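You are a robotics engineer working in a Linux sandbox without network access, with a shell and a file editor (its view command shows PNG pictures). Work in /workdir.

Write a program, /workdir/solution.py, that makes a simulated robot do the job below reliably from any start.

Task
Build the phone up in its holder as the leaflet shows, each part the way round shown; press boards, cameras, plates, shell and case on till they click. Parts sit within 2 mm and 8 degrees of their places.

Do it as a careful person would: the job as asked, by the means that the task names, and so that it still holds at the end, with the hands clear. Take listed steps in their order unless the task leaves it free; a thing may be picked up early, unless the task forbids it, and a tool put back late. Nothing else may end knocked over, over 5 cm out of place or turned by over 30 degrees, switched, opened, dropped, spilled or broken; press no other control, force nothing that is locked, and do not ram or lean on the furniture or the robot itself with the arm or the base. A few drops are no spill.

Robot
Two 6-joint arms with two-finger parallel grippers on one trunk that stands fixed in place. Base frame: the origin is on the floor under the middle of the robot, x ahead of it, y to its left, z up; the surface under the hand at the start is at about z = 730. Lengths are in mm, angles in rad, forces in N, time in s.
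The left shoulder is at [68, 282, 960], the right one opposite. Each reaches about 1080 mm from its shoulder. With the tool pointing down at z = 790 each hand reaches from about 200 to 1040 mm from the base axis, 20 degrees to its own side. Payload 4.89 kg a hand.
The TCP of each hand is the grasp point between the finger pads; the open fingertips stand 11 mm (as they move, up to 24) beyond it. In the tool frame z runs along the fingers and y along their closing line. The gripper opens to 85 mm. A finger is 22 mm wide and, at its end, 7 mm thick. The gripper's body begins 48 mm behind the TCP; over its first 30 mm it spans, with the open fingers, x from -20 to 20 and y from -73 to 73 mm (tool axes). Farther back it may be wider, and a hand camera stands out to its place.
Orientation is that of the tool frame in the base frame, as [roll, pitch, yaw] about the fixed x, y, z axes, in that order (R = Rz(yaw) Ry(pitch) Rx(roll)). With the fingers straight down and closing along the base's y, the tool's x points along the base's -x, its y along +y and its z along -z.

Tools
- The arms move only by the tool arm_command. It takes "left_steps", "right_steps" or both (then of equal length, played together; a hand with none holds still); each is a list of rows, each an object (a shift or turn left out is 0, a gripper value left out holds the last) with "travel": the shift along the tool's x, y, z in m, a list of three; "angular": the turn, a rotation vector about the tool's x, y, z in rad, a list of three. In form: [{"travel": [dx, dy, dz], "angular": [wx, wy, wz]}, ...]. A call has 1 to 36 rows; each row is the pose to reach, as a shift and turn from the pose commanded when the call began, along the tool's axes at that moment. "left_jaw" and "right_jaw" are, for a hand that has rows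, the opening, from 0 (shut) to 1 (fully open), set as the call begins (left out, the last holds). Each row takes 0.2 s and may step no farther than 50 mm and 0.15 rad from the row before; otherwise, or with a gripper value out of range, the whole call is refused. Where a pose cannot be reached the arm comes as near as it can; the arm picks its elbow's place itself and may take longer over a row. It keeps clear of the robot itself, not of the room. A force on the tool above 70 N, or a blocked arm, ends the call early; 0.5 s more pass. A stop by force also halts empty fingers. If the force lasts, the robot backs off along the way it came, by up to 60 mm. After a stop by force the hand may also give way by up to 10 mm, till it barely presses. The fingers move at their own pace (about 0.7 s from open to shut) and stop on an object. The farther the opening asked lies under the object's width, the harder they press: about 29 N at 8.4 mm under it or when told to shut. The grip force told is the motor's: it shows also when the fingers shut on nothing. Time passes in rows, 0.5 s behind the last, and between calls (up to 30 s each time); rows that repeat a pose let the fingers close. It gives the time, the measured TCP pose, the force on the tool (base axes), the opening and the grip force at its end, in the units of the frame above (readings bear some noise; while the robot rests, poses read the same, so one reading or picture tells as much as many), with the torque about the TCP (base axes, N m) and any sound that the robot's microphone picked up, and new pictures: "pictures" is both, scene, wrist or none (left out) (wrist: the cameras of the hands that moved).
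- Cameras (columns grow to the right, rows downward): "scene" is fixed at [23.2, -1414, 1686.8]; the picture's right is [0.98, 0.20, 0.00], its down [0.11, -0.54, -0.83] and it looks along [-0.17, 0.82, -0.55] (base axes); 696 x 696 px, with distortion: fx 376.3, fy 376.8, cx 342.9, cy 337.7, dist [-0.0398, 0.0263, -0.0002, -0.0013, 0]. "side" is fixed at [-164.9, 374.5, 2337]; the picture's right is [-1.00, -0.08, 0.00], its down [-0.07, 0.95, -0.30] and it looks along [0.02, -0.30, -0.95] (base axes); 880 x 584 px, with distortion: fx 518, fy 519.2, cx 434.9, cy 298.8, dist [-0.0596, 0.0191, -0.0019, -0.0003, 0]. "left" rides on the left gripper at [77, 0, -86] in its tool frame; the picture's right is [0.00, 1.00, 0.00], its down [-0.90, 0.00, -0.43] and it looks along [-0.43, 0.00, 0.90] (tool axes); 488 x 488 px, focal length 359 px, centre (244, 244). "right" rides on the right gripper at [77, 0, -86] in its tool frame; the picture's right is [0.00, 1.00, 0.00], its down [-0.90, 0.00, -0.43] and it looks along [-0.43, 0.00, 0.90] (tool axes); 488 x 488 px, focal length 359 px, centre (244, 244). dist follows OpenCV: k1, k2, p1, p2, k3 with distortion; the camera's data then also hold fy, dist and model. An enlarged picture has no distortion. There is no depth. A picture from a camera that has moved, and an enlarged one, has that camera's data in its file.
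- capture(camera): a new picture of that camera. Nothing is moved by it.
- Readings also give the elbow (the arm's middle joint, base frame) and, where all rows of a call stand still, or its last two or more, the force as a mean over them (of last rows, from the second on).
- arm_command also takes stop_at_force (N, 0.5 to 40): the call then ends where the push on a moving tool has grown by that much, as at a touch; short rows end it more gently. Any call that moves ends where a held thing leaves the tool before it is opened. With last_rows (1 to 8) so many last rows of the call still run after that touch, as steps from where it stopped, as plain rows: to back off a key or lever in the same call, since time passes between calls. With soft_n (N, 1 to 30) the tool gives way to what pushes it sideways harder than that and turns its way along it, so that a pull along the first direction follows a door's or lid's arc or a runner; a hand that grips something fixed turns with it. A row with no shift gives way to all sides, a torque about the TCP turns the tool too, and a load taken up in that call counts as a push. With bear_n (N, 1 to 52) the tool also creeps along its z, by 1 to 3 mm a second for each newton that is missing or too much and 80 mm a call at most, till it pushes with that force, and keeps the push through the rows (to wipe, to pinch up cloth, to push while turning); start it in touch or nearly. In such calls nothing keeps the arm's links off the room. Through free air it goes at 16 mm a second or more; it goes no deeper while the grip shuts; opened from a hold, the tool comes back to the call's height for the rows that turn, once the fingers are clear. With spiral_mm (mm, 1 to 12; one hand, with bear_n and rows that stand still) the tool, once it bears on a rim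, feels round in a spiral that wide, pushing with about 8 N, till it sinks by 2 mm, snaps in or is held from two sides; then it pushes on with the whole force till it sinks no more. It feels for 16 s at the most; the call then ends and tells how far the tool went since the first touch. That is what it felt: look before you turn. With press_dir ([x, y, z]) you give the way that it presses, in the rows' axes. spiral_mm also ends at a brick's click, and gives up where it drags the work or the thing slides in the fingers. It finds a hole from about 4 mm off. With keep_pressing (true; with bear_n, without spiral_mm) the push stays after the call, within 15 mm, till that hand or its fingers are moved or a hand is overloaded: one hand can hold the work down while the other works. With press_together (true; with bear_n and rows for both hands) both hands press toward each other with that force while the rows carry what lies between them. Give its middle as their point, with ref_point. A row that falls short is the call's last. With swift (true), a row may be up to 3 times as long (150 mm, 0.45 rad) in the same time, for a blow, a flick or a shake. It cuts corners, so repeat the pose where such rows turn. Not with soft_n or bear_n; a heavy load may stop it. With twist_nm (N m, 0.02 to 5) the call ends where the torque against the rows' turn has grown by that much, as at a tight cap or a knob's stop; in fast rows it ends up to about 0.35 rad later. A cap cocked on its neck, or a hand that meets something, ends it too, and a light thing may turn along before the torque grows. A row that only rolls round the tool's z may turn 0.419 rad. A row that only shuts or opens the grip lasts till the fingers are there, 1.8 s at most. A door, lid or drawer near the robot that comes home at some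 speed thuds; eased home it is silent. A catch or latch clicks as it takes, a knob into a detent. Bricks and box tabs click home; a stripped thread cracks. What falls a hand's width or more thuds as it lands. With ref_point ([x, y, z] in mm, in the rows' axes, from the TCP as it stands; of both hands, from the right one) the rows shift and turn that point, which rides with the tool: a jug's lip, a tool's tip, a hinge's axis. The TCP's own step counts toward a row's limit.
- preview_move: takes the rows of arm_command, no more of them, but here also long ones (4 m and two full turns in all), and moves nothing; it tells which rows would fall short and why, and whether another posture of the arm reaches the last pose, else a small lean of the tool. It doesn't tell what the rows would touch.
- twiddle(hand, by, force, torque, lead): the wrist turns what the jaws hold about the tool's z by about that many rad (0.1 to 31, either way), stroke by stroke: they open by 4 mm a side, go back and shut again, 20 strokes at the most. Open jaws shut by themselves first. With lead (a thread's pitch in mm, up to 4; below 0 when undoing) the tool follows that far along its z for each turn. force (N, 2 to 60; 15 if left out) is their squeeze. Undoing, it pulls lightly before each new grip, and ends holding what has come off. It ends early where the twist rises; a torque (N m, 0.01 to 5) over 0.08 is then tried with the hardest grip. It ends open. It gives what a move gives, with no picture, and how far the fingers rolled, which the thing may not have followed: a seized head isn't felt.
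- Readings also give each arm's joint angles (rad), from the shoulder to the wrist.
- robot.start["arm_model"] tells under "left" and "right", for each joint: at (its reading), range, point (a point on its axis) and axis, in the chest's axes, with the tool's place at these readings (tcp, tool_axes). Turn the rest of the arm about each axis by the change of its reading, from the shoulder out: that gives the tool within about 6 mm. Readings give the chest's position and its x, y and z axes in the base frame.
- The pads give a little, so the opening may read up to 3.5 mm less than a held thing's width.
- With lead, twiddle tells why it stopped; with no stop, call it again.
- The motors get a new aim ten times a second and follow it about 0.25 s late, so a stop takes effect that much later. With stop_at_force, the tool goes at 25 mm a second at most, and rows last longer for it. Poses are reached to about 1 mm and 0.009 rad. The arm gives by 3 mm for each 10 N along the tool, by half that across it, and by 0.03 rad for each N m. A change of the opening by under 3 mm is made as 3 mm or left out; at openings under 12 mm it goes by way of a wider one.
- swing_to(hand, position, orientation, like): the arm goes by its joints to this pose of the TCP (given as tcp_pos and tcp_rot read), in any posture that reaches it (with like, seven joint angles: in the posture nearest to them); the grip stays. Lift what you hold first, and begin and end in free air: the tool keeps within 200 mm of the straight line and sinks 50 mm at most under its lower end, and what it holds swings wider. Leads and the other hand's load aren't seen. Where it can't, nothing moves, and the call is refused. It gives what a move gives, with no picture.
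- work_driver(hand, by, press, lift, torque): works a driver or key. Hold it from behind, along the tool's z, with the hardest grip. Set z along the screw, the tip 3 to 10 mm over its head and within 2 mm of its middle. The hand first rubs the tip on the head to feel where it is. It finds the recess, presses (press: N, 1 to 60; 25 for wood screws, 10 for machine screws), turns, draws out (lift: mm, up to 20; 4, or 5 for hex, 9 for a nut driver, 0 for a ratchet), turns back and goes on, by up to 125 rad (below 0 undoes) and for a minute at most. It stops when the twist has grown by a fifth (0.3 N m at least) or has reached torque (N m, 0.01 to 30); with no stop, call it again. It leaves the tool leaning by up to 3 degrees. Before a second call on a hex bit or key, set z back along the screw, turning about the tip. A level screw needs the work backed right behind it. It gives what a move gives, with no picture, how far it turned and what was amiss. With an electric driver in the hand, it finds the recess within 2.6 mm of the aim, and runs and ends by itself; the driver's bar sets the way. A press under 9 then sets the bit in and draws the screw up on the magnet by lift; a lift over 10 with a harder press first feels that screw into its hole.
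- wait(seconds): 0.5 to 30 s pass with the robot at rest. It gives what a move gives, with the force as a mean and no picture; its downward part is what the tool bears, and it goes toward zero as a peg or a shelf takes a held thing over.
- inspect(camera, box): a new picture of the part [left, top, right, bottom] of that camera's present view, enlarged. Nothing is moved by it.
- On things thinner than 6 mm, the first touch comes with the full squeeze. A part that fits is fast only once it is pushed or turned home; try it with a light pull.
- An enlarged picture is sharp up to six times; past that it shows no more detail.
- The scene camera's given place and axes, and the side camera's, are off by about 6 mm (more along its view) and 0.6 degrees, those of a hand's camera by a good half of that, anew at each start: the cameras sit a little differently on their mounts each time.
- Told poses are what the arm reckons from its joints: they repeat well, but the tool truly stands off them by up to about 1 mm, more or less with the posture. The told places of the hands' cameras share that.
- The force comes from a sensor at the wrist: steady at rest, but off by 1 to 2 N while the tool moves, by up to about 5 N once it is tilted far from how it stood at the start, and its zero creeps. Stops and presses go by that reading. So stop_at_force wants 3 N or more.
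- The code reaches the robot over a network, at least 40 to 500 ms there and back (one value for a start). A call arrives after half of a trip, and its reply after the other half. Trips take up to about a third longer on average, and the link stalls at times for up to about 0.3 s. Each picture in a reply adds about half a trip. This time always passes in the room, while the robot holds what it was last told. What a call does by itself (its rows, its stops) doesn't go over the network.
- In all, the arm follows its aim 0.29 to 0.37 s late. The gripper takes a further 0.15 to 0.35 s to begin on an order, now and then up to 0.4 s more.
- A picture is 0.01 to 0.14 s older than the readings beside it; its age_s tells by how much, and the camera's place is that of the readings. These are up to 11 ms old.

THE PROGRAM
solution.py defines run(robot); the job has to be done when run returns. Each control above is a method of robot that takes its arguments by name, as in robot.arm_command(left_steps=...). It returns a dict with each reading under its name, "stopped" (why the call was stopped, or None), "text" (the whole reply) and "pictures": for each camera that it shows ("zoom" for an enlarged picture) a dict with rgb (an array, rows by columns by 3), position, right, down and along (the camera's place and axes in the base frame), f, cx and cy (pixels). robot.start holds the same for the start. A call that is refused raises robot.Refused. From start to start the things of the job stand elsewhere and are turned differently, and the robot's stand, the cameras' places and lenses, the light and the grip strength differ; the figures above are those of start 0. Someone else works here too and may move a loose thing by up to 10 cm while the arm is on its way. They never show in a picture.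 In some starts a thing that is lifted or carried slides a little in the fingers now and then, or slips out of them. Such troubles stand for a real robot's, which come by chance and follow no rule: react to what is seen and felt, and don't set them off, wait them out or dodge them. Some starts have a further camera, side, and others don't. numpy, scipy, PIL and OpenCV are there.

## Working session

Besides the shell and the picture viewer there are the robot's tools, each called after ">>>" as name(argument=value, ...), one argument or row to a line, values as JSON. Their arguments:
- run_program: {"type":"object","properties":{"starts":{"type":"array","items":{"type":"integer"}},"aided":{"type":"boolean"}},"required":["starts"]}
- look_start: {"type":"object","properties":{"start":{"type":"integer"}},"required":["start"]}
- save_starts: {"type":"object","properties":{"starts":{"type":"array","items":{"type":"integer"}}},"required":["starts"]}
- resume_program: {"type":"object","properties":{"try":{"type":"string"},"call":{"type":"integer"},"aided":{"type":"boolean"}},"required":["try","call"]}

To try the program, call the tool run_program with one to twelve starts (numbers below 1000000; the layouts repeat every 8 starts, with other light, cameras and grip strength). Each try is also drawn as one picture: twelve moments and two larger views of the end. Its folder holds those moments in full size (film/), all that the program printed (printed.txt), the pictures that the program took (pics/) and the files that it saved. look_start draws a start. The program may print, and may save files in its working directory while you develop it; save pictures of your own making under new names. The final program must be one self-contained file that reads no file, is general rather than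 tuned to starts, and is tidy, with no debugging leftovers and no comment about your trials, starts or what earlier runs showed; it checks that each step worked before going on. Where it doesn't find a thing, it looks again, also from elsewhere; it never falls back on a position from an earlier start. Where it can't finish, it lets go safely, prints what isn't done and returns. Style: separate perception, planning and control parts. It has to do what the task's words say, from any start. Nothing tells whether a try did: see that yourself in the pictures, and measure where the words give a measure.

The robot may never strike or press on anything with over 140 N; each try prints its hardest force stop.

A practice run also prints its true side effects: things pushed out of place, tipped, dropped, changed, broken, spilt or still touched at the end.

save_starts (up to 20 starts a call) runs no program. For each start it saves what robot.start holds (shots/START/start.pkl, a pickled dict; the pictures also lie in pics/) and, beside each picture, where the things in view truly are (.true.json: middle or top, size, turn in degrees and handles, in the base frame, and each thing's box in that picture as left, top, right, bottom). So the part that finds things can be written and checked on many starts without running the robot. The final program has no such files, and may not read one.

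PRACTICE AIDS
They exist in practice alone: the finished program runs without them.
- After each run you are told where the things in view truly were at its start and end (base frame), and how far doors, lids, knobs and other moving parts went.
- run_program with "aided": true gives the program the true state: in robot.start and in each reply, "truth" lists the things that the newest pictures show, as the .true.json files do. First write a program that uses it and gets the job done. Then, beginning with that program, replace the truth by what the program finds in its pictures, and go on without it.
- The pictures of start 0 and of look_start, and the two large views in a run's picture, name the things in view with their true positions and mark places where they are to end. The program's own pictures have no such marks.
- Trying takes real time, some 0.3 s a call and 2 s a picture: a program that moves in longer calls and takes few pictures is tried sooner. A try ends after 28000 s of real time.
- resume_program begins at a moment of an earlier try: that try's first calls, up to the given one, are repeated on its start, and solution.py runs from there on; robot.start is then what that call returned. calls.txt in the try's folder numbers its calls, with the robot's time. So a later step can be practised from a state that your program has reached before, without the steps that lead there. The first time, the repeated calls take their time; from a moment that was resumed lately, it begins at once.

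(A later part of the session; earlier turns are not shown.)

```bash
cd /workdir && cat dev/src/50_job.py
```

```text
# ======================================================================================
# The job
# ======================================================================================

TABLE_HEIGHT = 730.0
CLICK_FORCES = (22, 31, 40)
PINCH_FORCE = 17    # on what a flat part lies on; it keeps the fingertips from riding up over the part's edges
HANDLINGS = 9
VIEW_SPAN = 225.0


class Worker:
    """One arm's share of the job."""

    def __init__(self, robot, side, fitted):
        self.arm, self.fitted = Arm(robot, side), fitted
        self.sign = 1 if side == 'left' else -1
        self.parts = [part for part in PARTS if part.side == side]
        self.home = placed(upright(), (470, 290 * self.sign, TABLE_HEIGHT + 250))
        self.bench = None
        self.imprint = None     # how the part in the hand looked when it was gripped

    # ---- Getting about and looking ----

    def travel(self, target, jaw=None):
        self.arm.travel(target, self.bench.height(SAFE) if self.bench else TABLE_HEIGHT + 100, jaw)

    def park(self):
        self.travel(self.home, WIDEST)

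    def withdraw(self):
        """Parks the arm if it can be, whatever came before."""
        try:
            self.park()
        except (Trouble, self.arm.robot.Refused) as trouble:
            print(f'Not parked: {trouble}.')

    def view(self, point, yaw, pitch, distance, radius=None):
        """A picture of the point with the open hand turned and leant so, in degrees.

        The hand keeps to the middle of the bench, and leans outwards for what lies beside that.
        """
        frame = self.bench.chassis if self.bench else np.eye(4)
        aside = apply(inv(frame), point)[1]
        roll = turn(EX, np.sign(aside) * np.arcsin(np.clip((abs(aside) - VIEW_SPAN) / distance, 0, 0.6)))
        self.travel(viewpoint(point, frame @ roll @ upright(yaw, pitch), distance, self.arm.camera), WIDEST)
        return self.arm.look(point, radius) if radius else self.arm.look()

    @staticmethod
    def mask(view, solids):
        for S in solids:
            view.hide(apply(S, CUBE))

    def close_views(self, part, T):
        shape = SHAPES[part.name]
        middle = apply(T, shape.middle)
        views = [self.view(middle, 0, pitch, 200 + shape.radius / 2, shape.radius + 11) for pitch in (27, -10)]
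        for view in views:
            if part is SIM and self.bench.in_slot(T):
                view.hide(apply(self.bench.chassis, ABOVE_SLOT))
            elif self.bench.over_chassis(middle):
                view.rim = self.bench.height(RIBS)
        return views

    # ---- Learning the bench ----

    def get_bearings(self):
        """Finds the chassis and the tray, and by the empty chassis calibrates the camera and the fingers."""
        arm = self.arm
        for x, y in ((560, 0), (560, 200), (560, -200), (400, 0)):
            view = self.view(np.array([x, y, TABLE_HEIGHT]), 0, 25, 380)
            score, chassis = find_flat('chassis from afar', view, TABLE_HEIGHT - MAT, rad(np.arange(0, 360, 8)), 3)
            if score < 1:
                continue
            self.bench = Bench(arm.side, chassis, self.fitted)
            middle = apply(chassis, (0, 0, FLOOR))
            views = [self.view(middle, yaw * self.sign, pitch, 200, 72) for yaw, pitch in ((0, 25), (0, -10), (60, 0), (-90, 0))]
            mount, chassis, quality = calibrate(views, chassis)
            if quality > 0.75:
                break
            self.bench = None
        else:
            raise Trouble('no empty chassis is to be seen')
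        arm.mount, self.bench.chassis = mount, chassis
        floor = chassis @ shift(0, -10, FLOOR) @ upright() @ inv(arm.tips(0))
        self.travel(shift(z=8) @ floor, 0)
        if not arm.feel(shift(z=-6) @ floor):
            raise Trouble('the floor of the chassis is not where it was seen')
        arm.go(shift(z=-1.2) @ arm.aim)
        arm.stretch[2] += arm.tcp[2, 3] - floor[2, 3]
        self.travel(shift(z=8) @ floor, 16)
        tips = arm.tcp @ arm.tips(arm.opening)
        arm.stretch[:2] += find_fingers(arm.look(apply(tips, (PAD_HALF_WIDTH, 0, -5)), 18), tips, arm.opening)
        view = self.view(apply(chassis, (-40, 190 * self.sign, TRAY)), 0, 25, 420)
        score, self.bench.tray = find_flat('tray', view, self.bench.height(TRAY), heading(chassis) + rad(np.arange(-30, 31, 3)), 4)
        if score < 1:
            raise Trouble(f'the {arm.side} tray is not to be seen')
        x, y = SHAPES['tray'].size[:2] / 2 - 12
        views = [self.view(apply(self.bench.tray, (end * x, -self.sign * y, 0)), 0, 25, 200, 36) for end in (1, -1)]
        self.bench.tray = refine_flat('tray', views, self.bench.tray)

    def survey(self):
        """Looks over the tray and notes where its parts lie now."""
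        bench = self.bench
        view = self.view(bench.tray[:3, 3], 0, 25, 400, 142)
        self.mask(view, bench.blocks(HOLDER_BLOCKS + CHASSIS_BLOCKS[:1]))
        waiting = [part for part in self.parts if part not in self.fitted]
        elsewhere = {part: T for part, T in bench.loose.items() if not pick_pixels(view.clear, view.project([T[:3, 3]]))[0]}
        waiting = [part for part in waiting if part not in elsewhere]
        bench.loose = {**elsewhere, **sort_out(waiting, view, bench.height(TRAY + 4), bench.loose)}

    def examine(self, part, T):
        """The part's pose from close by, if it lies at about T."""
        bench, shape = self.bench, SHAPES[part.name]
        for _ in range(2):
            views = self.close_views(part, T)
            sighting = in_place(part, views, T) if np.allclose(T, bench.delivery(part)) else None
            if not (sighting and sighting.markings > 0.3 and sighting.score() > 0.85 and bench.delivered(part, sighting.pose)):
                sighting = measure(part, views, T)
            moved = norm(apply(sighting.pose, shape.middle) - apply(T, shape.middle))
            T = bench.rested(part, sighting.pose)
            if sighting.score() < 0.8 or not bench.can_lie(part, T):
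                return None
            if moved < 9:
                break
        return best_way_round(part, T, bench.chassis)

    def guesses(self, part):
        """Poses at which the part may lie: where it was last, then what pictures from round about suggest."""
        bench = self.bench
        last = bench.loose.pop(part, None)
        if last is not None:
            yield last
        centre = (bench.stand(part) if last is None else last)[:3, 3]
        spots = [apply(bench.chassis, (x, y * self.sign, TRAY + 4)) for x in (-170, 0) for y in (-130, 20, 170, 320)]
        spots = [np.r_[centre[:2], bench.height(TRAY + 4)], apply(bench.chassis, (0, 0, FLOOR + 4))] + spots
        for spot in sorted(spots, key=lambda spot: norm(spot[:2] - centre[:2])):
            view = self.view(spot, 0, 25, 340, 115)
            self.mask(view, [S for other, T in bench.loose.items() for S in T @ part_solids(other)])
            if spot[2] < bench.height(0):
                self.mask(view, bench.blocks(HOLDER_BLOCKS + CHASSIS_BLOCKS[:1]))
            yield from (sighting.pose for sighting in search(part, view, spot[2])[:2] if sighting.score() > 0.85)

    def locate(self, part):
        refuted = []
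        for guess in self.guesses(part):
            if any(self.bench.is_at(guess, other, 3, 9, 15) for other in refuted):
                continue
            T = self.examine(part, guess)
            if T is not None:
                self.bench.loose[part] = T
                return T
            refuted.append(guess)
        raise Trouble(f'the {part.name} is not to be found')

    # ---- Handling a part ----

    def pick(self, part, T, grasp):
        """Grips the part; gives its pose in the tool's frame."""
        arm, shape = self.arm, SHAPES[part.name]
        tool = grasp.tips @ inv(arm.tips(grasp.width))
        rise = shape.size.max() * np.sin(tilt(inv(levelled(T)) @ T)) / 2 + 14
        self.travel(shift(*(rise * grasp.way)) @ T @ tool, grasp.width + 2 * grasp.slack)
        arm.trim(grasp.way)
        sighting = follow(part, arm.look(apply(T, shape.middle), shape.radius + 5), T, arm.tcp)
        if sighting.score() < 0.7 or norm(sighting.pose[:3, 3] - T[:3, 3]) > 2.5:
            raise Trouble(f'the {part.name} no longer lies where it was')
        T = shift(*(sighting.pose[:2, 3] - T[:2, 3])) @ T
        if arm.lower(T @ tool, grasp.way) > 1.5:
            raise Trouble(f'the fingers met something beside the {part.name}')
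        touching = arm.aim
        if grasp.bite < 1.6 and arm.feel(shift(*(-1.5 * grasp.way)) @ touching):
            touching = arm.aim
            arm.go(shift(*(-PINCH_FORCE / ARM_STIFFNESS * grasp.way)) @ touching, step=3)
        arm.set_jaw(grasp.width - 6)
        if not np.allclose(arm.aim, touching):
            arm.go(touching, step=3, rest=2)
        if not -4 < arm.opening - grasp.width < 1.5:
            raise Trouble(f'the fingers did not close on the {part.name}')
        held = inv(arm.tcp) @ T
        held[1, 3] += arm.stretch[1] - apply(held, part_solids(part)[0][:3, 3])[1]
        view = arm.look(apply(arm.tcp @ held, shape.middle), shape.radius + 5)
        sighting, self.imprint = as_gripped(part, view, arm.tcp @ held, arm.tcp)
        if sighting.score() < 0.6:
            raise Trouble(f'the {part.name} is not seen between the fingers')
        if angle_between(sighting.pose, T) > rad(6):
            raise Trouble(f'the {part.name} lies askew between the fingers')
        held = inv(arm.tcp) @ sighting.pose
        arm.load = apply(held, shape.corners)
        return held

    def check_hold(self, part, held, width):
        """The part's pose in the tool's frame as the camera sees it now."""
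        arm, shape = self.arm, SHAPES[part.name]
        if arm.opening < width - 4:
            raise Trouble(f'the {part.name} slipped out of the fingers')
        view = arm.look(apply(arm.tcp @ held, shape.middle), shape.radius + 5)
        sighting = in_hand(self.imprint, view, arm.tcp @ held, arm.tcp)
        if sighting.edges < 0.45:
            raise Trouble(f'the {part.name} is not seen in the fingers')
        held = inv(arm.tcp) @ sighting.pose
        arm.load = apply(held, shape.corners)
        return held

    def set_down(self, part, held, width, goal):
        """Carries the part to the goal, or as near above it as the fingers have room to open."""
        arm, bench = self.arm, self.bench
        self.travel(shift(z=bench.height(SAFE - 8) - goal[2, 3]) @ goal @ inv(held))
        held = self.check_hold(part, held, width)
        drop = release_height(goal @ inv(held) @ arm.tips(width), width, bench.obstacles(part), margin=0.4)[0]
        target = shift(z=drop) @ goal @ inv(held)
        arm.go(shift(z=max(bench.height(14.5) - goal[2, 3] - drop, 7) if goal[2, 3] > bench.height(0) else 7) @ target, step=5)
        arm.trim()
        left = arm.lower(target)
        print('  drop %.1f left %.1f' % (drop, left), arm.force, untwist(inv(goal) @ arm.tcp @ held)[:3])

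    def feed_slot(self, part, held, width, goal):
        """Carries the SIM carrier to its slot and feeds it in as far as the fingers allow."""
        arm, bench = self.arm, self.bench
        inwards = bench.chassis[:3, 0]
        before = goal @ shift(x=SLOT_ENTRY - SHAPES[part.name].size[0] - 5)
        self.travel(shift(z=12) @ before @ inv(held))
        held = self.check_hold(part, held, width)
        arm.go(shift(z=6) @ before @ inv(held), step=3)
        arm.trim()
        arm.lower(before @ inv(held))
        held = self.check_hold(part, held, width)
        for y, z in ((0, 0), (0, 0.4), (0, -0.4), (0, 0.8), (0, -0.8), (0.6, 0), (-0.6, 0), (0, 1.2), (0, -1.2)):
            aside = shift(*(bench.chassis[:3, :3] @ (0, y, z)))
            arm.go(aside @ before @ shift(x=-1) @ inv(held), aside @ before @ shift(x=2.5) @ inv(held), step=3.6, rest=2)
            print('  try', y, z, untwist(inv(goal) @ arm.tcp @ held))
            arm.go(aside @ goal @ inv(held), step=1.5, stop_at_force=4)
            print('    got', untwist(inv(goal) @ arm.tcp @ held), arm.force)
            if (goal[:3, 3] - (arm.tcp @ held)[:3, 3]) @ inwards < 3:
                return
        arm.go(before @ inv(held), step=3)
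        raise Trouble(f'the {part.name} does not go into its slot')

    def let_go(self, width):
        arm = self.arm
        arm.set_jaw(width + 3.6)
        arm.load = arm.load[:0]
        arm.go(shift(z=8) @ arm.aim, step=2.7, rest=0)

    def move(self, part, T):
        """Takes the part one step nearer to its place."""
        arm, bench = self.arm, self.bench
        plan = bench.plan(part, T)
        if plan is None:
            raise Trouble(f'there is no way to grip the {part.name}')
        carry = self.feed_slot if part is SIM and np.allclose(plan.goal, bench.delivery(part)) else self.set_down
        width, origin = plan.grasp.width, None
        try:
            held = self.pick(part, T, plan.grasp)
            origin = arm.aim
            arm.go(shift(z=6) @ origin, step=2, rest=0)
            carry(part, held, width, plan.goal)
            bench.loose[part] = plan.goal
        except Trouble:
            bench.failed.append(T @ plan.grasp.tips)
            if origin is not None and arm.opening > width - 4:
                self.travel(shift(z=10) @ origin)
                arm.lower(origin)
            elif origin is not None:
                bench.loose[part] = placed(T, np.r_[(arm.tcp @ held)[:2, 3], T[2, 3]])
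            raise
        finally:
            self.let_go(width)

    def press(self, part, heard):
        """Presses the part into its seat with the shut fingers; tells whether it sits home."""
        arm, seat = self.arm, self.bench.seat(part)
        x, y, pitch = part.thumb
        spot = seat @ shift(x, y, part.height)
        target = spot @ upright(0, pitch) @ shift(x=PAD_HALF_WIDTH * np.sign(pitch)) @ inv(arm.tips(0))

        def touch():
            arm.feel(shift(z=-3) @ target)
            print('  touch %.2f' % (arm.tcp[2, 3] - target[2, 3]), arm.clicks - heard)
            return arm.tcp[2, 3] - target[2, 3]

        self.travel(shift(z=9) @ target, 0)
        arm.trim()
        proud = touch()
        if not -1.2 < proud < (2.6 if part.clicks else 0.9):
            self.bench.loose[part] = shift(z=proud / 2) @ seat
            return False
        for force in CLICK_FORCES if part.clicks else (6,):
            proud = arm.push(-EZ, force)[2, 3] - target[2, 3]
            print('  press %d %.2f' % (force, proud), arm.clicks - heard)
            if arm.clicks > heard or not part.clicks:
                return True
            touch()
        return False

    def push_in(self, part):
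        """Pushes the SIM carrier home with the side of the shut fingers; tells whether it is flush."""
        arm, chassis = self.arm, self.bench.chassis
        flush = chassis @ shift(WALL - PAD_HALF_WIDTH, part.seat[1], -1.5) @ upright() @ inv(arm.tips(0))
        inwards = chassis[:3, 0]
        self.travel(shift(*(-(SLOT_ENTRY + 8) * inwards)) @ flush, 0)
        for force in (4, 8):
            arm.go(shift(*((1 + force / 3) * inwards)) @ flush, step=2, stop_at_force=force)
            left = (flush[:3, 3] - arm.tcp[:3, 3]) @ inwards
            print('  pushed', left, arm.force)
            if left < 0.5:
                break
        arm.go(shift(*(-6 * inwards)) @ arm.aim, step=3)
        mouth = chassis @ shift(WALL, part.seat[1], part.seat[2] + part.height / 2)
        return left < 1 and slot_filled(self.view(mouth[:3, 3], 0, -30, 200, 24), mouth)

    def fit(self, part):
        """Brings the part to its place and makes it fast."""
        bench, heard = self.bench, self.arm.clicks
        self.survey()
        for _ in range(HANDLINGS):
            try:
                T = self.locate(part)
                if not bench.delivered(part, T):
                    self.move(part, T)
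                elif self.push_in(part) if part is SIM else self.press(part, heard):
                    del bench.loose[part]
                    self.fitted.append(part)
                    return
            except Trouble as trouble:
                print(f'Trying again: {trouble}.')
        raise Trouble(f'the {part.name} could not be fitted')


def assemble(workers, fitted):
    for side in ('right', 'left'):
        if workers[side].bench is None:
            workers[side].get_bearings()
            if side == 'right':
                workers[side].park()
    busy = workers['left']
    for part in PARTS[len(fitted):]:
        if workers[part.side] is not busy:
            busy.park()
            busy = workers[part.side]
        busy.fit(part)
    busy.park()


def run(robot):
    fitted = []
    workers = {side: Worker(robot, side, fitted) for side in ('left', 'right')}
    try:
        assemble(workers, fitted)
    except (Trouble, robot.Refused) as trouble:
        print(f'Stopped: {trouble}. Not done: {", ".join(part.name for part in PARTS if part not in fitted) or "nothing"}.')
        for worker in workers.values():
            worker.withdraw()
```

```bash
cd /workdir/dev && cat hooks.py build.py lay.py x6.py sub.py sum.sh log.sh show.py pics.py lib.py t_plan.py t_search.py
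```

```text
# ---------------- dev hooks ----------------
import pickle, base64, time, traceback, builtins
np.set_printoptions(precision=2, suppress=True, linewidth=170)
STATE = None
SKIP = ()
class Spy:
    def __init__(s, robot, n=0): s._r, s.n, s.start, s.Refused, s.truth, s.log = robot, n, robot.start, robot.Refused, {}, []
    def __getattr__(s, k):
        f = getattr(s._r, k)
        def g(**a):
            r = f(**a); s.n += 1
            for t in r.get('truth') or []: s.truth[t['name']] = t
            for l in r.get('text', '').splitlines():
                if l.startswith('heard'): print('  #%d' % s.n, l[:150])
            if r.get('stopped') and 'changed by as much' not in r['stopped']: print('  #%d' % s.n, r['stopped'][:170])
            return r
        return g
SPY = None; WORKERS = None; REC = []
def rel(T, part):
    b = WORKERS[part.side].bench; x = untwist(inv(b.chassis) @ T); return '%s %s' % (x[:3].round(1), np.degrees(x[3:]).round(1))
def off(A, B):
    x = untwist(inv(A) @ B); return '%s %s' % (x[:3], np.degrees(x[3:]).round(1))
def wrap(owner, name, after):
    f = owner[name] if isinstance(owner, dict) else getattr(owner, name)
    def g(*a, **k):
        r = f(*a, **k); after(r, *a, **k); return r
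    owner.__setitem__(name, g) if isinstance(owner, dict) else setattr(owner, name, g)
def _look(v, arm, *a): v.call = SPY.n; LOOKED[SPY.n] = (v.pose, arm.tcp)
LOOKED = {}
wrap(Arm, 'look', _look)
def rec(kind, part, views, T, r, tool=None):
    REC.append(dict(kind=kind, part=part.name, calls=[v.call for v in views], poses=[v.pose for v in views], clear=[np.packbits(v.clear) for v in views] if any(v.clear[8:-8,8:-8].min()==0 for v in views) else None, T=T, out=r.pose, tool=tool, score=(r.edges, r.colour), chassis=WORKERS[part.side].bench.chassis))
def _m(r, part, views, T):
    rec('measure', part, views, T, r); b = WORKERS[part.side].bench
    print(' #%d measure %.2f/%.2f/%.2f' % (SPY.n, *r[1:]), 'seat ' + off(b.seat(part), best_way_round(part, r.pose, b.chassis)) if norm(r.pose[:2, 3] - b.seat(part)[:2, 3]) < 15 else rel(r.pose, part))
wrap(globals(), 'measure', _m)
def _f(kind):
    def g(r, part, view, T, tool): rec(kind, part, [view], T, r, tool); print(' #%d %s %.2f/%.2f' % (SPY.n, kind, r.edges, r.colour), off(T, r.pose), 'open %.1f' % WORKERS[part.side].arm.opening)
    return g
wrap(globals(), 'follow', _f('follow')); wrap(globals(), 'as_gripped', lambda r, *a: _f('gripped')(r[0], *a))
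def _h(r, imp, view, T, tool):
    part = next(p for p in PARTS if SHAPES[p.name].prisms is imp.prisms); rec('in_hand', part, [view], T, r, tool)
    print(' #%d in_hand %.2f' % (SPY.n, r.edges), '' if r.pose is T else 'SLID %s %.1f' % (tool[:3, :3].T @ (apply(r.pose, imp.middle) - apply(T, imp.middle)), np.degrees(angle_between(T, r.pose))), 'open %.1f' % WORKERS[part.side].arm.opening)
wrap(globals(), 'in_hand', _h)
def _ip(r, part, views, T): rec('in_place', part, views, T, r); print(' #%d in_place %.2f/%.2f/%.2f' % (SPY.n, *r[1:]), off(T, r.pose))
wrap(globals(), 'in_place', _ip)
wrap(Bench, 'can_lie', lambda r, *a: r or print(' cannot lie there'))
def _p(p, b, part, T):
    if p is None: return print(' no plan')
    g = p.grasp; e = lambda M: '%.0f/%.0f' % (np.degrees(np.arctan2(-M[0, 1], M[1, 1])), np.degrees(np.arccos(min(1, -M[2, 2]))))
    print(' plan %.1f w %.1f bite %.1f slack %.1f at %s pick %s -> %s %s' % (p.cost, g.width, g.bite, g.slack, g.tips[:3, 3].round(1), e(T @ g.tips), (inv(b.chassis) @ p.goal)[:3, 3].round(), e(p.goal @ g.tips)))
wrap(Bench, 'plan', _p)
def _b(r, w): print('bearings', w.arm.side, w.bench.chassis[:3, 3], 'stretch', w.arm.stretch, 'tray', off(w.bench.chassis, w.bench.tray))
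wrap(Worker, 'get_bearings', _b)
def _s(r, w):
    miss = [p.name for p in w.parts if p not in w.fitted and p not in w.bench.loose]
    if miss: print(' #%d survey misses' % SPY.n, miss)
wrap(Worker, 'survey', _s)
def state():
    return dict(n=SPY.n, fitted=[p.name for p in WORKERS['left'].fitted], **{k: dict(camera=w.arm.camera, mount=w.arm.mount, stretch=w.arm.stretch, aim=w.arm.aim, chassis=w.bench.chassis, tray=w.bench.tray, loose={p.name: T for p, T in w.bench.loose.items()}) for k, w in WORKERS.items() if w.bench})
STATES = {}
def _ti(s, *a):
    Exception.__init__(s, *a)
    for w in (WORKERS or {}).values():
        if w.bench and norm(w.arm.aim[:3, 3] - w.home[:3, 3]) > 1: print('  #%d T: tcp-aim' % SPY.n, w.arm.tcp[:3, 3] - w.arm.aim[:3, 3], 'F', w.arm.force, 'open', w.arm.opening, (w.arm.stopped or '')[:60])
Trouble.__init__ = _ti
_fit = Worker.fit
def fit(w, part):
    STATES[SPY.n] = state(); print('== %s (call %d, cpu %.0f)' % (part.name, SPY.n, time.process_time()))
    if part.name in SKIP: return w.fitted.append(part)
    return _fit(w, part)
Worker.fit = fit
_assemble = assemble
def assemble(workers, fitted):
    global WORKERS
    WORKERS = workers
    if STATE:
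        PN = {p.name: p for p in PARTS}; fitted += [PN[n] for n in STATE['fitted']]
        for k, w in workers.items():
            d = STATE[k]; w.arm.camera, w.arm.mount, w.arm.stretch, w.arm.aim = d['camera'], d['mount'], d['stretch'], d['aim']
            w.bench = Bench(k, d['chassis'], fitted); w.bench.tray = d['tray']; w.bench.loose = {PN[n]: T for n, T in d['loose'].items()}
    return (globals().get('experiment') or _assemble)(workers, fitted)
_run = run
def run(robot):
    global SPY
    SPY = Spy(robot, STATE['n'] if STATE else 0)
    if STATE:
        SPY.start = dict(SPY.wait(seconds=0.5)); SPY.start['pictures'] = {k: SPY.capture(camera=k)['pictures'][k] for k in ('left', 'right')}
    try: _run(SPY)
    except Exception: print(traceback.format_exc()[-900:])
    finally:
        if WORKERS and all(w.bench for w in WORKERS.values()): STATES[SPY.n] = state()
        pickle.dump(dict(rec=REC, states=STATES, looked=LOOKED), open('dev.pkl', 'wb')); print('end call', SPY.n, 'cpu %.0f' % time.process_time()); print('.' * 2600)
"""build.py [hooks.py] [x.py ...] [@run:call]"""
import sys,glob,os,pickle,base64
d=os.path.dirname(os.path.abspath(__file__))
src=''.join(open(f).read() for f in sorted(glob.glob(d+'/src/[0-9]*.py')))
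src=src.rstrip('\n')+'\n'
for f in sys.argv[1:]:
    if f.startswith('@'):
        r,c=f[1:].split(':'); st=pickle.load(open(f'{d}/../runs/{r}/dev.pkl','rb'))['states'][int(c)]
        src+='\nSTATE = pickle.loads(base64.b64decode(%r))\n'%base64.b64encode(pickle.dumps(st))
    elif '=' in f: src+='\n'+f+'\n'
    else: src+='\n\n'+open(os.path.join(d,f)).read()
open(d+'/../solution.py','w').write(src)
def lay(w, part, goal=None, yaw=0):
    b = w.bench; w.survey(); T = w.locate(part)
    if goal is None:
        O = b.obstacles(part); S = part_solids(part)
        goal = next(G for m in (16, 13, 10) for x in range(100, -101, -10) for y in range(-50, 51, 5) for G in [b.tray @ shift(x, y) @ turn(EZ, rad(yaw))] if headroom(grown(G @ S, m, 0), O)[0] < 0.1)
    plan = plan_handling(part, T, [(goal, 0)], b.chassis, b.obstacles(part), 6)
    _p(plan, b, part, T)
    held = w.pick(part, T, plan.grasp); w.arm.go(shift(z=6) @ w.arm.aim, step=2, rest=0)
    w.set_down(part, held, plan.grasp.width, goal); w.let_go(plan.grasp.width); b.loose[part] = goal
    return goal
def experiment(workers, fitted):
    workers['left'].park()
    w = workers['right']; arm, b = w.arm, w.bench
    part = SIM; shape = SHAPES[part.name]
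    for _ in range(3):
        try: T = lay(w, part, yaw=20); break
        except Trouble as t: print(t); w.let_go(23)
    T = w.examine(part, T); print(rel(T, part))
    def probe(tool, op, name):
        w.travel(shift(z=8) @ tool, op)
        arm.trim(); arm.feel(shift(z=-3) @ tool); a = arm.tcp[2, 3] - tool[2, 3]
        arm.look(apply(T, shape.middle), 22); print(name, op, 'touch %.2f' % a, 'pic', SPY.n)
    for op in (20, 32): probe(T @ upright() @ inv(arm.tips(op)), op, 'across')
    probe(T @ upright(90) @ inv(arm.tips(28)), 28, 'along')
    probe(T @ upright() @ inv(arm.tips(0)), 0, 'top')
    for name, o, op, wd in (('across', upright(), 20, 14.3), ('along', upright(90), 28, 22.9), ('pitched', shift(-3) @ upright(0, 25) @ shift(11), 20, 14.3), ('pitched back', shift(3) @ upright(0, -25) @ shift(-11), 20, 14.3)):
        probe(T @ o @ inv(arm.tips(op)), op, name); t0 = arm.aim
        arm.go(shift(z=-6) @ arm.aim, rest=2, step=3); print(arm.force, arm.opening)
        arm.set_jaw(wd - 6); print('closed', arm.opening, arm.force)
        arm.go(t0, step=3, rest=2); arm.go(shift(z=6) @ arm.aim, step=2, rest=2); print('lifted', arm.opening)
        arm.look(apply(T, shape.middle), 22); print('pic', SPY.n)
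        arm.go(shift(z=-5) @ arm.aim, step=2); w.let_go(wd + 2)
        T = w.examine(part, T)
def sub(f,a,b):
    f='/workdir/dev/src/'+f if not f.endswith('hooks.py') else '/workdir/dev/hooks.py'
    s=open(f).read(); assert s.count(a)==1,(f,s.count(a),a); open(f,'w').write(s.replace(a,b))
def cut(f,a,b,new):
    f='/workdir/dev/src/'+f
    s=open(f).read(); i=s.index(a); j=s.index(b,i) if b else len(s); open(f,'w').write(s[:i]+new+s[j:])
M,P,F,PL,C,J='10_models.py','20_perception.py','25_finding.py','30_planning.py','40_control.py','50_job.py'
#!/bin/bash
# sum.sh run : one line per start
for d in /workdir/runs/$1_start*; do echo -n "${d##*_start}: "; awk '/^== /{printf "| %s ",substr($2,1,4)} /^ plan/{printf "p"} /no plan/{printf "N"} /SLID/{printf "S"} /left the tool/&&/^  #/{printf "L"} /^Trying/{printf "!"} /  touch /{printf " %.1f",$2} /  press /{printf ">%.1f%s",$3,($4>0?"*":"")} /pushed/{printf " push %.1f",$2} /Trouble:|Error|Not done/{printf "\n   %s",$0} /^end call/{printf " [%s,%s]",$3,$5}' $d/printed.txt; echo; done
#!/bin/bash
# log.sh run from-part lines
awk -v p="$2" '$0 ~ "^== "p {on=1} on' /workdir/runs/$1/printed.txt | grep -v '^\.\.\.' | head -${3:-30} | cut -c1-150 | sed 's/  */ /g'
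"""show.py size cols run:call,call ...: overlays of the records at these calls"""
from lib import *
ims=[]
for a in sys.argv[3:]:
    r,want=a.split(':'); r=r.replace('_','_start'); want=[int(c) for c in want.split(',')]; done=set()
    for e in recs(r)[::-1][::-1]:
        if e['calls'][-1] in want and (e['calls'][-1],e['kind']) not in done:
            done.add((e['calls'][-1],e['kind']))
            for k,c in enumerate(e['calls']):
                ims.append(label(overlay(rview(r,e,k),[(SHAPES[e['part']],e['out'])]),'%s %d %s'%(r[9:],c,e['kind'])))
sheet(ims,int(sys.argv[2]),'a',int(sys.argv[1]))
"""pics.py run cols size call..."""
from lib import *
r=sys.argv[1]; ims=[]
for c in sys.argv[4:]:
    a=np.array(Image.open(picfile(r,int(c))).convert('RGB')).astype(float); a=(np.clip(a/np.percentile(a,99.7),0,1)**0.75*255).astype(np.uint8)
    ims.append(label(a[::-1,::-1],c))
sheet(ims,int(sys.argv[2]),'a',int(sys.argv[3]))
import glob, os, pickle, time, sys
_d=os.path.dirname(os.path.abspath(__file__))
for _f in sorted(glob.glob(_d+'/src/[0-9]*.py')): exec(compile(open(_f).read(),_f,'exec'))
np.set_printoptions(precision=2,suppress=True,linewidth=170)
def ld(s,n,m=np.eye(4),run='005'):
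    pic=pickle.load(open(f'{_d}/../runs/{run}_start{s}/{n}.pkl','rb'))['pic']; return View(pic,told_pose(pic),m)
def overlay(view,items,gain=True,rot=True):
    a=view.rgb.astype(float)
    if gain: a=np.clip(a/np.percentile(a,99.7),0,1)**0.75*255
    a=np.ascontiguousarray(a.astype(np.uint8)); a[view.clear==0]//=2
    for sh,T in items:
        for p in view.project(apply(T,sh.outline(view,T)[0])): cv2.circle(a,tuple(np.round(p*16).astype(int)),14,(0,255,0),-1,cv2.LINE_AA,4)
    return a[::-1,::-1].copy() if rot else a
def sheet(ims,cols,out,size=None):
    if size: ims=[cv2.resize(i,(size,size),interpolation=cv2.INTER_AREA) for i in ims]
    ims=ims+[ims[0]*0]*(-len(ims)%cols)
    cv2.imwrite(f'{_d}/../pics/{out}.png',np.vstack([np.hstack(ims[i:i+cols]) for i in range(0,len(ims),cols)])[...,::-1])
TN={'battery':'lithium battery','SIM carrier':'sim carrier'}
RIGHT=('battery','SIM carrier','rear shell','bumper case')
NAMES=[n for n in LOOKS if 'chassis' not in n and 'tray' not in n]
PN={p.name:p for p in PARTS}
def tviews(s,n,cal,ks=(0,1,2)): return [ld(s,TN.get(n,n).replace(' ','_')+str(k),cal[s,'r' if n in RIGHT else 'l'][0]) for k in ks]
def truth(s,n): return pickle.load(open(f'{_d}/../runs/005_start{s}/truth.pkl','rb'))[TN.get(n,n)]
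import json
from PIL import Image
def rundir(r): return f'{_d}/../runs/{r}'
def recs(r): return pickle.load(open(rundir(r)+'/dev.pkl','rb'))['rec']
def rview(r,e,k=0):
    f=picfile(r,e['calls'][k])
    j=json.load(open(f[:-4]+'.json')); j['rgb']=np.array(Image.open(f).convert('RGB')); v=View(j,e['poses'][k],np.eye(4))
    if e['clear']: v.clear=np.unpackbits(e['clear'][k])[:v.clear.size].reshape(v.clear.shape)
    return v
def label(im,t):
    im=np.ascontiguousarray(im); cv2.putText(im,t,(4,18),0,.6,(255,255,0),2); return im
def picfile(r,n):
    calls=[int(l.split()[0]) for l in open(rundir(r)+'/calls.txt') if 'inspect' in l or 'capture' in l]
    files=sorted((f for f in glob.glob(rundir(r)+'/pics/*.png') if not os.path.basename(f).startswith('000')),key=lambda f:int(os.path.basename(f).split('_')[0]))
    return files[calls.index(n)-(len(calls)-len(files))]
def rectify(v,F,a,b,s=20,grid=1):
    """the plane z=0 of frame F, x range a (to the right), y range b (upwards)"""
    X,Y=np.meshgrid(np.arange(a[0],a[1],1/s),np.arange(b[1],b[0],-1/s)); px=v.project(apply(F,np.dstack([X,Y,0*X]))).astype(np.float32)
    im=cv2.remap(v.rgb,px[...,0],px[...,1],cv2.INTER_CUBIC).astype(float); im=np.ascontiguousarray((np.clip(im/np.percentile(im,99.5),0,1)**.7*255).astype(np.uint8))
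    for x in range(int(np.ceil(a[0])),int(a[1]),grid):
        u=int((x-a[0])*s); cv2.line(im,(u,0),(u,14 if x%5==0 else 6),(255,0,0),1)
        if x%5==0: cv2.putText(im,str(x),(u-8,28),0,.45,(255,0,0),1)
    for y in range(int(np.ceil(b[0])),int(b[1]),grid):
        u=int((b[1]-y)*s); cv2.line(im,(0,u),(14 if y%5==0 else 6,u),(255,0,0),1)
        if y%5==0: cv2.putText(im,str(y),(16,u+4),0,.45,(255,0,0),1)
    return im
from lib import *
cal=pickle.load(open('cal.pkl','rb')); fits=pickle.load(open('fits.pkl','rb'))
def desc(b,part,T,p):
    if p is None: return 'NONE'
    g=p.grasp; tool=inv(b.chassis)@T@g.tips; gt=inv(b.chassis)@p.goal
    drop=release_height(p.goal@g.tips,g.width,b.obstacles(part))[0]
    e=lambda M: 'yaw %4.0f lean %2.0f'%(np.degrees(np.arctan2(-M[0,1],M[1,1])),np.degrees(np.arccos(min(1,-M[2,2]))))
    return 'cost %4.1f w %4.1f slack %.1f at %s pick %s -> %s %s %s drop %.1f'%(p.cost,g.width,g.slack,g.tips[:3,3].round(1),e(tool),gt[:3,3].round(),up_axis(gt).astype(int),e(gt@g.tips),drop)
if __name__=='__main__':
  seen=set()
  for s in range(8,16):
    fitted=[]; B={}
    for side in('left','right'):
        b=B[side]=Bench(side,cal[s,side[0]][1],fitted); b.tray=b.chassis@shift(-47.5,197.5 if side=='left' else -197.5,TRAY)
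        b.loose={p:b.rested(p,fits[s,p.name]) for p in PARTS if p.side==side}
    for part in PARTS:
        b=B[part.side]
        if len(sys.argv)<2 or sys.argv[1] in part.name:
          for k in range(5):
            T=best_way_round(part,b.loose[part],b.chassis); t0=time.time(); p=b.plan(part,T); dt=time.time()-t0
            key=(part.name,round(p.cost) if p else -1,k)
            if key not in seen or k or p is None or np.any(p.goal!=b.delivery(part)): print(s%8,part.name[:9].ljust(9),'t%3.0f'%np.degrees(tilt(T)),desc(b,part,T,p),'%.1fs'%dt)
            seen.add(key)
            if p is None or np.all(p.goal==b.delivery(part)): break
            b.loose[part]=p.goal
        del b.loose[part]; fitted.append(part)
from lib import *
cal=pickle.load(open('cal.pkl','rb')); fits=pickle.load(open('fits.pkl','rb'))
for s in range(8,16):
    line=[]; t0=time.time()
    for h,side in (('l','left'),('r','right')):
        m,C=cal[s,h]
        v=ld(s,h+'tray',m); parts=[p for p in PARTS if p.side==side]
        Worker.mask(v,Bench(side,C,[]).blocks(HOLDER_BLOCKS+CHASSIS_BLOCKS[:1])); found=sort_out(parts,v,C[2,3]+TRAY+4,{})
        for part in parts:
            sh=SHAPES[part.name]
            if part not in found: line.append(part.name+' MISSING'); continue
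            e=norm((apply(found[part],sh.middle)-apply(fits[s,part.name],sh.middle))[:2]); g=glimpse(distant_shape(part),v.unhidden(),found[part])
            line.append('%s %.1f/%.1f%s%s'%(part.name[:3],g.score(),g.markings,'' if e<3 else ' OFF %.1f'%e,' T' if tilt(g.pose)>1 else ''))
    print(s,' '.join(line),'%.0fs'%(time.time()-t0))
```

```bash
cd /workdir/dev && ./log.sh 023_start33 SIM 40; echo; ./log.sh 023_start36 SIM 50; ./sum.sh 023
```

```text
== SIM carrier (call 520, cpu 73)
 #529 measure 0.71/0.71/0.73 [ 39.4 -241.6 -12.4] [-32.9 -3.8 14.3]
 plan 8.8 w 22.9 bite 2.7 slack 2.5 at [ 0. -7. 1.2] pick -76/45 -> [ 52. -250. -10.] -90/12
 #532 follow 0.74/0.70 [ 0.24 -0.08 0.08] [-0.8 -0.5 -0.2] open 28.0
 #536 gripped 0.72/0.74 [-0.02 -0.67 -0.24] [-1.7 0.2 0.1] open 23.2
 #538 stopped in row 11 (right hand): the held thing left the tool; the commanded pose is now the measured one
 #538 T: tcp-aim [0. 0. 0.] F [ 0.3 1.3 -1.1] open 16.4 stopped in row 11 (right hand): the held thing left the tool
Trying again: the right arm did not get where it was sent (stopped in row 11 (right hand): the held thing left the tool; the commanded pose is now the
 #544 measure 0.19/0.19/0.27 [ 46.1 -240.3 -18.7] [28.1 2.7 14.1]
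 #564 T: tcp-aim [-0.01 -0.18 0.18] F [-0.5 -0.1 0.1] open 84.8 
Trying again: the SIM carrier is not to be found.
 #584 T: tcp-aim [-0.41 0.02 -0.42] F [ 0.8 0.5 -0.1] open 84.8 
Trying again: the SIM carrier is not to be found.
 #604 T: tcp-aim [-0.31 -0.48 -0.22] F [ 0.6 0.6 -0.2] open 84.8 
Trying again: the SIM carrier is not to be found.
 #624 T: tcp-aim [-0.31 -0.28 -0.72] F [0.5 0.3 0.3] open 84.8 
Trying again: the SIM carrier is not to be found.
 #644 T: tcp-aim [-0.81 0.02 -0.82] F [0.9 0.7 0.2] open 84.8 
Trying again: the SIM carrier is not to be found.
 #664 T: tcp-aim [-0.51 0.22 -0.02] F [ 0.4 0. -0.1] open 84.8 
Trying again: the SIM carrier is not to be found.
 #684 T: tcp-aim [-0.51 -0.28 -0.52] F [1. 0.6 0.2] open 84.8 
Trying again: the SIM carrier is not to be found.
 #704 T: tcp-aim [-0.71 -0.38 -0.62] F [0.1 0.6 0.2] open 84.8 
Trying again: the SIM carrier is not to be found.
 #704 T: tcp-aim [-0.71 -0.38 -0.62] F [0.1 0.6 0.2] open 84.8 
Stopped: the SIM carrier could not be fitted. Not done: SIM carrier, bumper case.
end call 706 cpu 130

== SIM carrier (call 560, cpu 75)
 #569 measure 0.82/0.82/0.93 [ 41.7 -251.5 -11.7] [ -1. -28.2 5.2]
 plan 4.5 w 14.3 bite 4.3 slack 1.2 at [-2.1 0. -0.6] pick 5/16 -> [ 52. -250. -10.] -0/12
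 #572 follow 0.13/0.16 [ 0.05 1.93 -0.01] [0.6 0.1 1.9] open 16.7
 #572 T: tcp-aim [-0.02 -0.07 1.04] F [-0.9 -1. 0.3] open 16.7 
Trying again: the SIM carrier no longer lies where it was.
 #579 measure 0.25/0.25/0.24 [ 47.3 -250.1 -10.8] [29. -0.2 -0.2]
 #585 measure 0.80/0.80/0.91 [ 36.8 -212.5 -17.4] [-0. -0. 22.9]
 plan 7.9 w 14.3 bite 1.3 slack 1.7 at [-3.5 0. 0.5] pick 23/0 -> [ 52. -250. -10.] -0/0
 #588 follow 0.74/0.92 [-0.16 -0.33 0.02] [ 0.2 -0.2 0. ] open 18.0
 #594 T: tcp-aim [0.8 0.62 1.5 ] F [0.1 0. 3.6] open 7.8 
Trying again: the fingers did not close on the SIM carrier.
 #601 measure 0.79/0.79/0.91 [ 36.9 -212.4 -17.5] [-0. -0. 23.1]
 plan 8.1 w 22.9 bite 1.3 slack 1.7 at [ 0. -0. 0.5] pick -67/0 -> [ 52. -250. -10.] -90/0
 #604 follow 0.75/0.83 [-0.08 0.18 0.02] [ 0.1 -0.3 0.3] open 26.0
 #610 T: tcp-aim [1.06 0.34 1.68] F [-0.5 0.4 5.3] open 16.4 
Trying again: the fingers did not close on the SIM carrier.
 #617 measure 0.79/0.79/0.92 [ 37.5 -212.2 -17.2] [-0. -0. 23.]
 plan 9.9 w 22.9 bite 1.3 slack 1.7 at [ 0. -5.6 0.5] pick -67/0 -> [ 52. -250. -10.] -90/0
 #620 follow 0.67/0.87 [-0.13 0.05 0.04] [-1.9 -0.5 0.3] open 26.4
 #625 stopped in row 2 (right hand): the held thing left the tool; the commanded pose is now the measured one
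 #626 T: tcp-aim [ 0.59 -0.04 1.67] F [-0.4 0.3 6.1] open 17.1 
Trying again: the fingers did not close on the SIM carrier.
 #633 measure 0.80/0.80/0.91 [ 37.4 -212.7 -17.4] [-0. -0. 21.9]
 plan 9.9 w 14.3 bite 1.3 slack 1.7 at [-9.8 0. 0.5] pick 22/0 -> [ 52. -250. -10.] -0/0
 #636 follow 0.72/0.91 [-0.22 -0.13 0.03] [0.4 0.1 0.3] open 18.0
 #642 T: tcp-aim [1.42 0.68 1.31] F [0.1 0.4 4.6] open 8.1 
Trying again: the fingers did not close on the SIM carrier.
 #649 measure 0.80/0.80/0.90 [ 37.3 -212.5 -17.3] [-0. -0. 21.8]
 plan 10.9 w 22.9 bite 1.3 slack 1.7 at [0. 5.6 0.5] pick -68/0 -> [ 52. -250. -10.] -90/0
 #652 follow 0.74/0.84 [0.1 0.14 0.01] [ 0.2 0.7 -0.5] open 26.0
 #653 T: tcp-aim [ 0. -0.08 -0.02] F [-0.7 0.2 0.5] open 25.7 stopped in row 5 (right hand): the force on the tool changed
Trying again: the fingers met something beside the SIM carrier.
 #660 measure 0.79/0.79/0.90 [ 37.4 -212.5 -17.1] [-0. -0. 21.8]
 plan 11.8 w 14.3 bite 1.3 slack 1.7 at [-3.5 0. 0.5] pick 22/0 -> [ 52. -250. -10.] -0/0
 #663 follow 0.75/0.90 [-0.03 -0.05 0.03] [ 0.3 -0.1 0.3] open 17.7
 #669 T: tcp-aim [ 0.64 -0.04 1.4 ] F [0.7 0.1 1.9] open 7.1 
Trying again: the fingers did not close on the SIM carrier.
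 #676 measure 0.79/0.79/0.93 [ 37.7 -212.5 -17.2] [-0. -0. 21.8]
 plan 13.2 w 22.9 bite 1.3 slack 1.7 at [ 0. -5.6 0.5] pick -68/0 -> [ 52. -250. -10.] -90/0
 #679 follow 0.63/0.86 [-0.02 0.09 0.03] [-1.8 -0.6 0.4] open 26.0
 #685 T: tcp-aim [ 0.97 -0.23 1.78] F [0.4 0.2 5.2] open 16.4 
Trying again: the fingers did not close on the SIM carrier.
 #692 measure 0.80/0.80/0.90 [ 37.8 -212.6 -17.4] [-0. -0. 21.9]
 plan 13.9 w 14.3 bite 1.3 slack 1.7 at [-9.8 0. 0.5] pick 22/0 -> [ 52. -250. -10.] -0/0
 #695 follow 0.77/0.91 [-0.39 -0.11 0.01] [ 0. -0.2 0.2] open 17.7
 #700 T: tcp-aim [0.64 0.09 1.51] F [ 0.6 -0.1 5.3] open 6.8 
Trying again: the fingers did not close on the SIM carrier.
 #702 T: tcp-aim [ 0.74 0.29 -0.49] F [-0.9 0.5 0.3] open 18.0 
Stopped: the SIM carrier could not be fitted. Not done: SIM carrier, bumper case.
32: | main p 1.8>0.5*| larg p 1.4>-0.1*| smal p 1.4>-0.3*| vibr p 0.1>0.1| earp p 0.1>-0.1| char pp!pp 1.6>-0.2*| loud p 0.5>0.5| batt p 0.1>-0.0| boar pp 1.4>-0.3*| ante p!pp!p 1.6>-0.2*| rear p 1.8>-0.1*| SIM p!p push -1.0| bump p 1.6>1.4 1.5>0.3* [630,81]
33: | main pp 1.9>0.1*| larg p 1.4>0.1*| smal p 1.1>-0.3*| vibr p 0.1>0.1| earp p -0.1>-0.1| char ppp 1.5>-0.3*| loud p 0.3>0.3| batt p 0.1>0.1| boar pp 1.2>0.2*| ante pp 1.4>-0.2*| rear p 2.0>1.9 1.7>0.5*| SIM pLL!!!!!!!!!
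   Stopped: the SIM carrier could not be fitted. Not done: SIM carrier, bumper case. [706,130]
34: | main pp 2.1>0.6*| larg p 1.6>-0.1*| smal p 1.4>-0.3*| vibr p 0.1>0.1| earp p 0.1>0.1| char p 1.6>-0.1*| loud p 0.3>0.2| batt p 0.2>0.2| boar p 1.4>-0.4*| ante p 1.4>-0.4*| rear p 1.8>1.0 1.9>0.6*| SIM pp push -0.6| bump p 1.5>1.4 1.4>0.2* [533,64]
35: | main p 1.6>0.6*| larg p 1.4>0.1*| smal p 1.1>-0.6*| vibr p -0.2>-0.2| earp p -0.2>-0.2| char pp 1.4>-0.3*| loud pp 0.3>0.3| batt p -0.1>-0.0| boar pp 1.2>-0.3*| ante p 1.3>-0.4*| rear p 1.6>1.4 1.6>0.3*| SIM pp push -1.2| bump p 1.4>0.6 1.2>0.2* [580,70]
36: | main p 1.8>0.8*| larg p 1.6>0.7*| smal p 1.6>-0.1*| vibr p 0.3>0.2| earp p!pp 0.2>0.2| char pp 1.9>-0.1*| loud pp 0.8>0.8| batt p 0.2>0.2| boar pSp 1.6>0.0*| ante pp 1.7>-0.1*| rear pLL!p 1.5>1.4 1.9>0.6*| SIM p!p!p!pL!p!p!p!p!p!
   Stopped: the SIM carrier could not be fitted. Not done: SIM carrier, bumper case. [705,88]
37: | main pp 1.9>0.2*| larg p 1.6>0.1*| smal p 1.6>-0.1*| vibr p 0.1>0.1| earp pp 0.3>0.3| char p 1.5>-0.2*| loud p 0.7>0.7| batt p -0.0>-0.0| boar pp 1.6>0.3*| ante p!pppp 1.6>-0.0*| rear p 1.7>0.9 1.7>0.2*| SIM p!p push -0.5| bump p 1.5>1.4 1.7>0.1* [649,82]
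38: | main p 1.6>-0.2*| larg p 1.6>0.1*| smal p 1.1>-0.5*| vibr p -0.1>-0.1| earp pL!ppppp -0.1>-0.2| char p 0.8>-0.8*| loud pp 0.2>0.2| batt p 0.1>0.0| boar p!pp 1.3>0.0*| ante p!pp 1.4>-0.5*| rear p 1.5>1.4 1.6>0.2*| SIM p push 14.5 push -0.0| bump p 1.6>1.5 1.5>0.1* [703,89]
39: | main p 1.9>0.7*| larg p 1.4>0.3*| smal p 1.2>-0.3*| vibr p 0.2>0.2| earp pp 0.1>0.1| char pp 1.4>-0.4*| loud p 0.6>0.6| batt p -0.1>-0.1| boar pp 1.3>-0.1*| ante p 1.6>-0.3*| rear pS 1.6>1.5 1.5>0.2*| SIM pp!p!p!p push -0.8| bump p 1.3>1.2 1.5>0.1* [619,77]
```

```bash
cd /workdir && sed -n '520,570p' runs/023_start33/calls.txt | cut -c1-120; ls runs/023_start33
```

```text
520 867.0 s arm_command
521 868.2 s arm_command
522 870.7 s arm_command
523 870.9 s inspect
524 873.2 s arm_command
525 874.3 s arm_command
526 875.7 s arm_command
527 875.9 s inspect
528 878.1 s arm_command
529 878.3 s inspect
530 883.6 s arm_command
531 885.0 s arm_command
532 885.1 s inspect
533 887.6 s arm_command
534 889.0 s arm_command
535 891.2 s arm_command
536 891.4 s inspect
537 892.9 s arm_command
538 895.7 s arm_command
539 897.7 s arm_command
540 899.0 s arm_command
541 902.6 s arm_command
542 902.8 s inspect
543 905.0 s arm_command
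544 905.2 s inspect
545 907.7 s arm_command
546 907.8 s inspect
547 910.2 s arm_command
548 910.3 s inspect
549 912.9 s arm_command
550 913.1 s inspect
551 916.0 s arm_command
552 916.2 s inspect
553 918.7 s arm_command
554 918.9 s inspect
555 922.0 s arm_command
556 922.2 s inspect
557 924.3 s arm_command
558 924.5 s inspect
559 927.3 s arm_command
560 927.5 s inspect
561 930.6 s arm_command
562 930.7 s inspect
563 933.5 s arm_command
564 933.6 s inspect
565 937.5 s arm_command
566 937.7 s inspect
567 940.0 s arm_command
568 940.2 s inspect
569 942.8 s arm_command
570 942.9 s inspect
calls.txt
dev.pkl
film
film.png
pics
printed.txt
solution.py
```

```bash
cd /workdir/dev && python pics.py 023_start33 3 420 527 529 536 542 544 546
```

```text
(no output)
```

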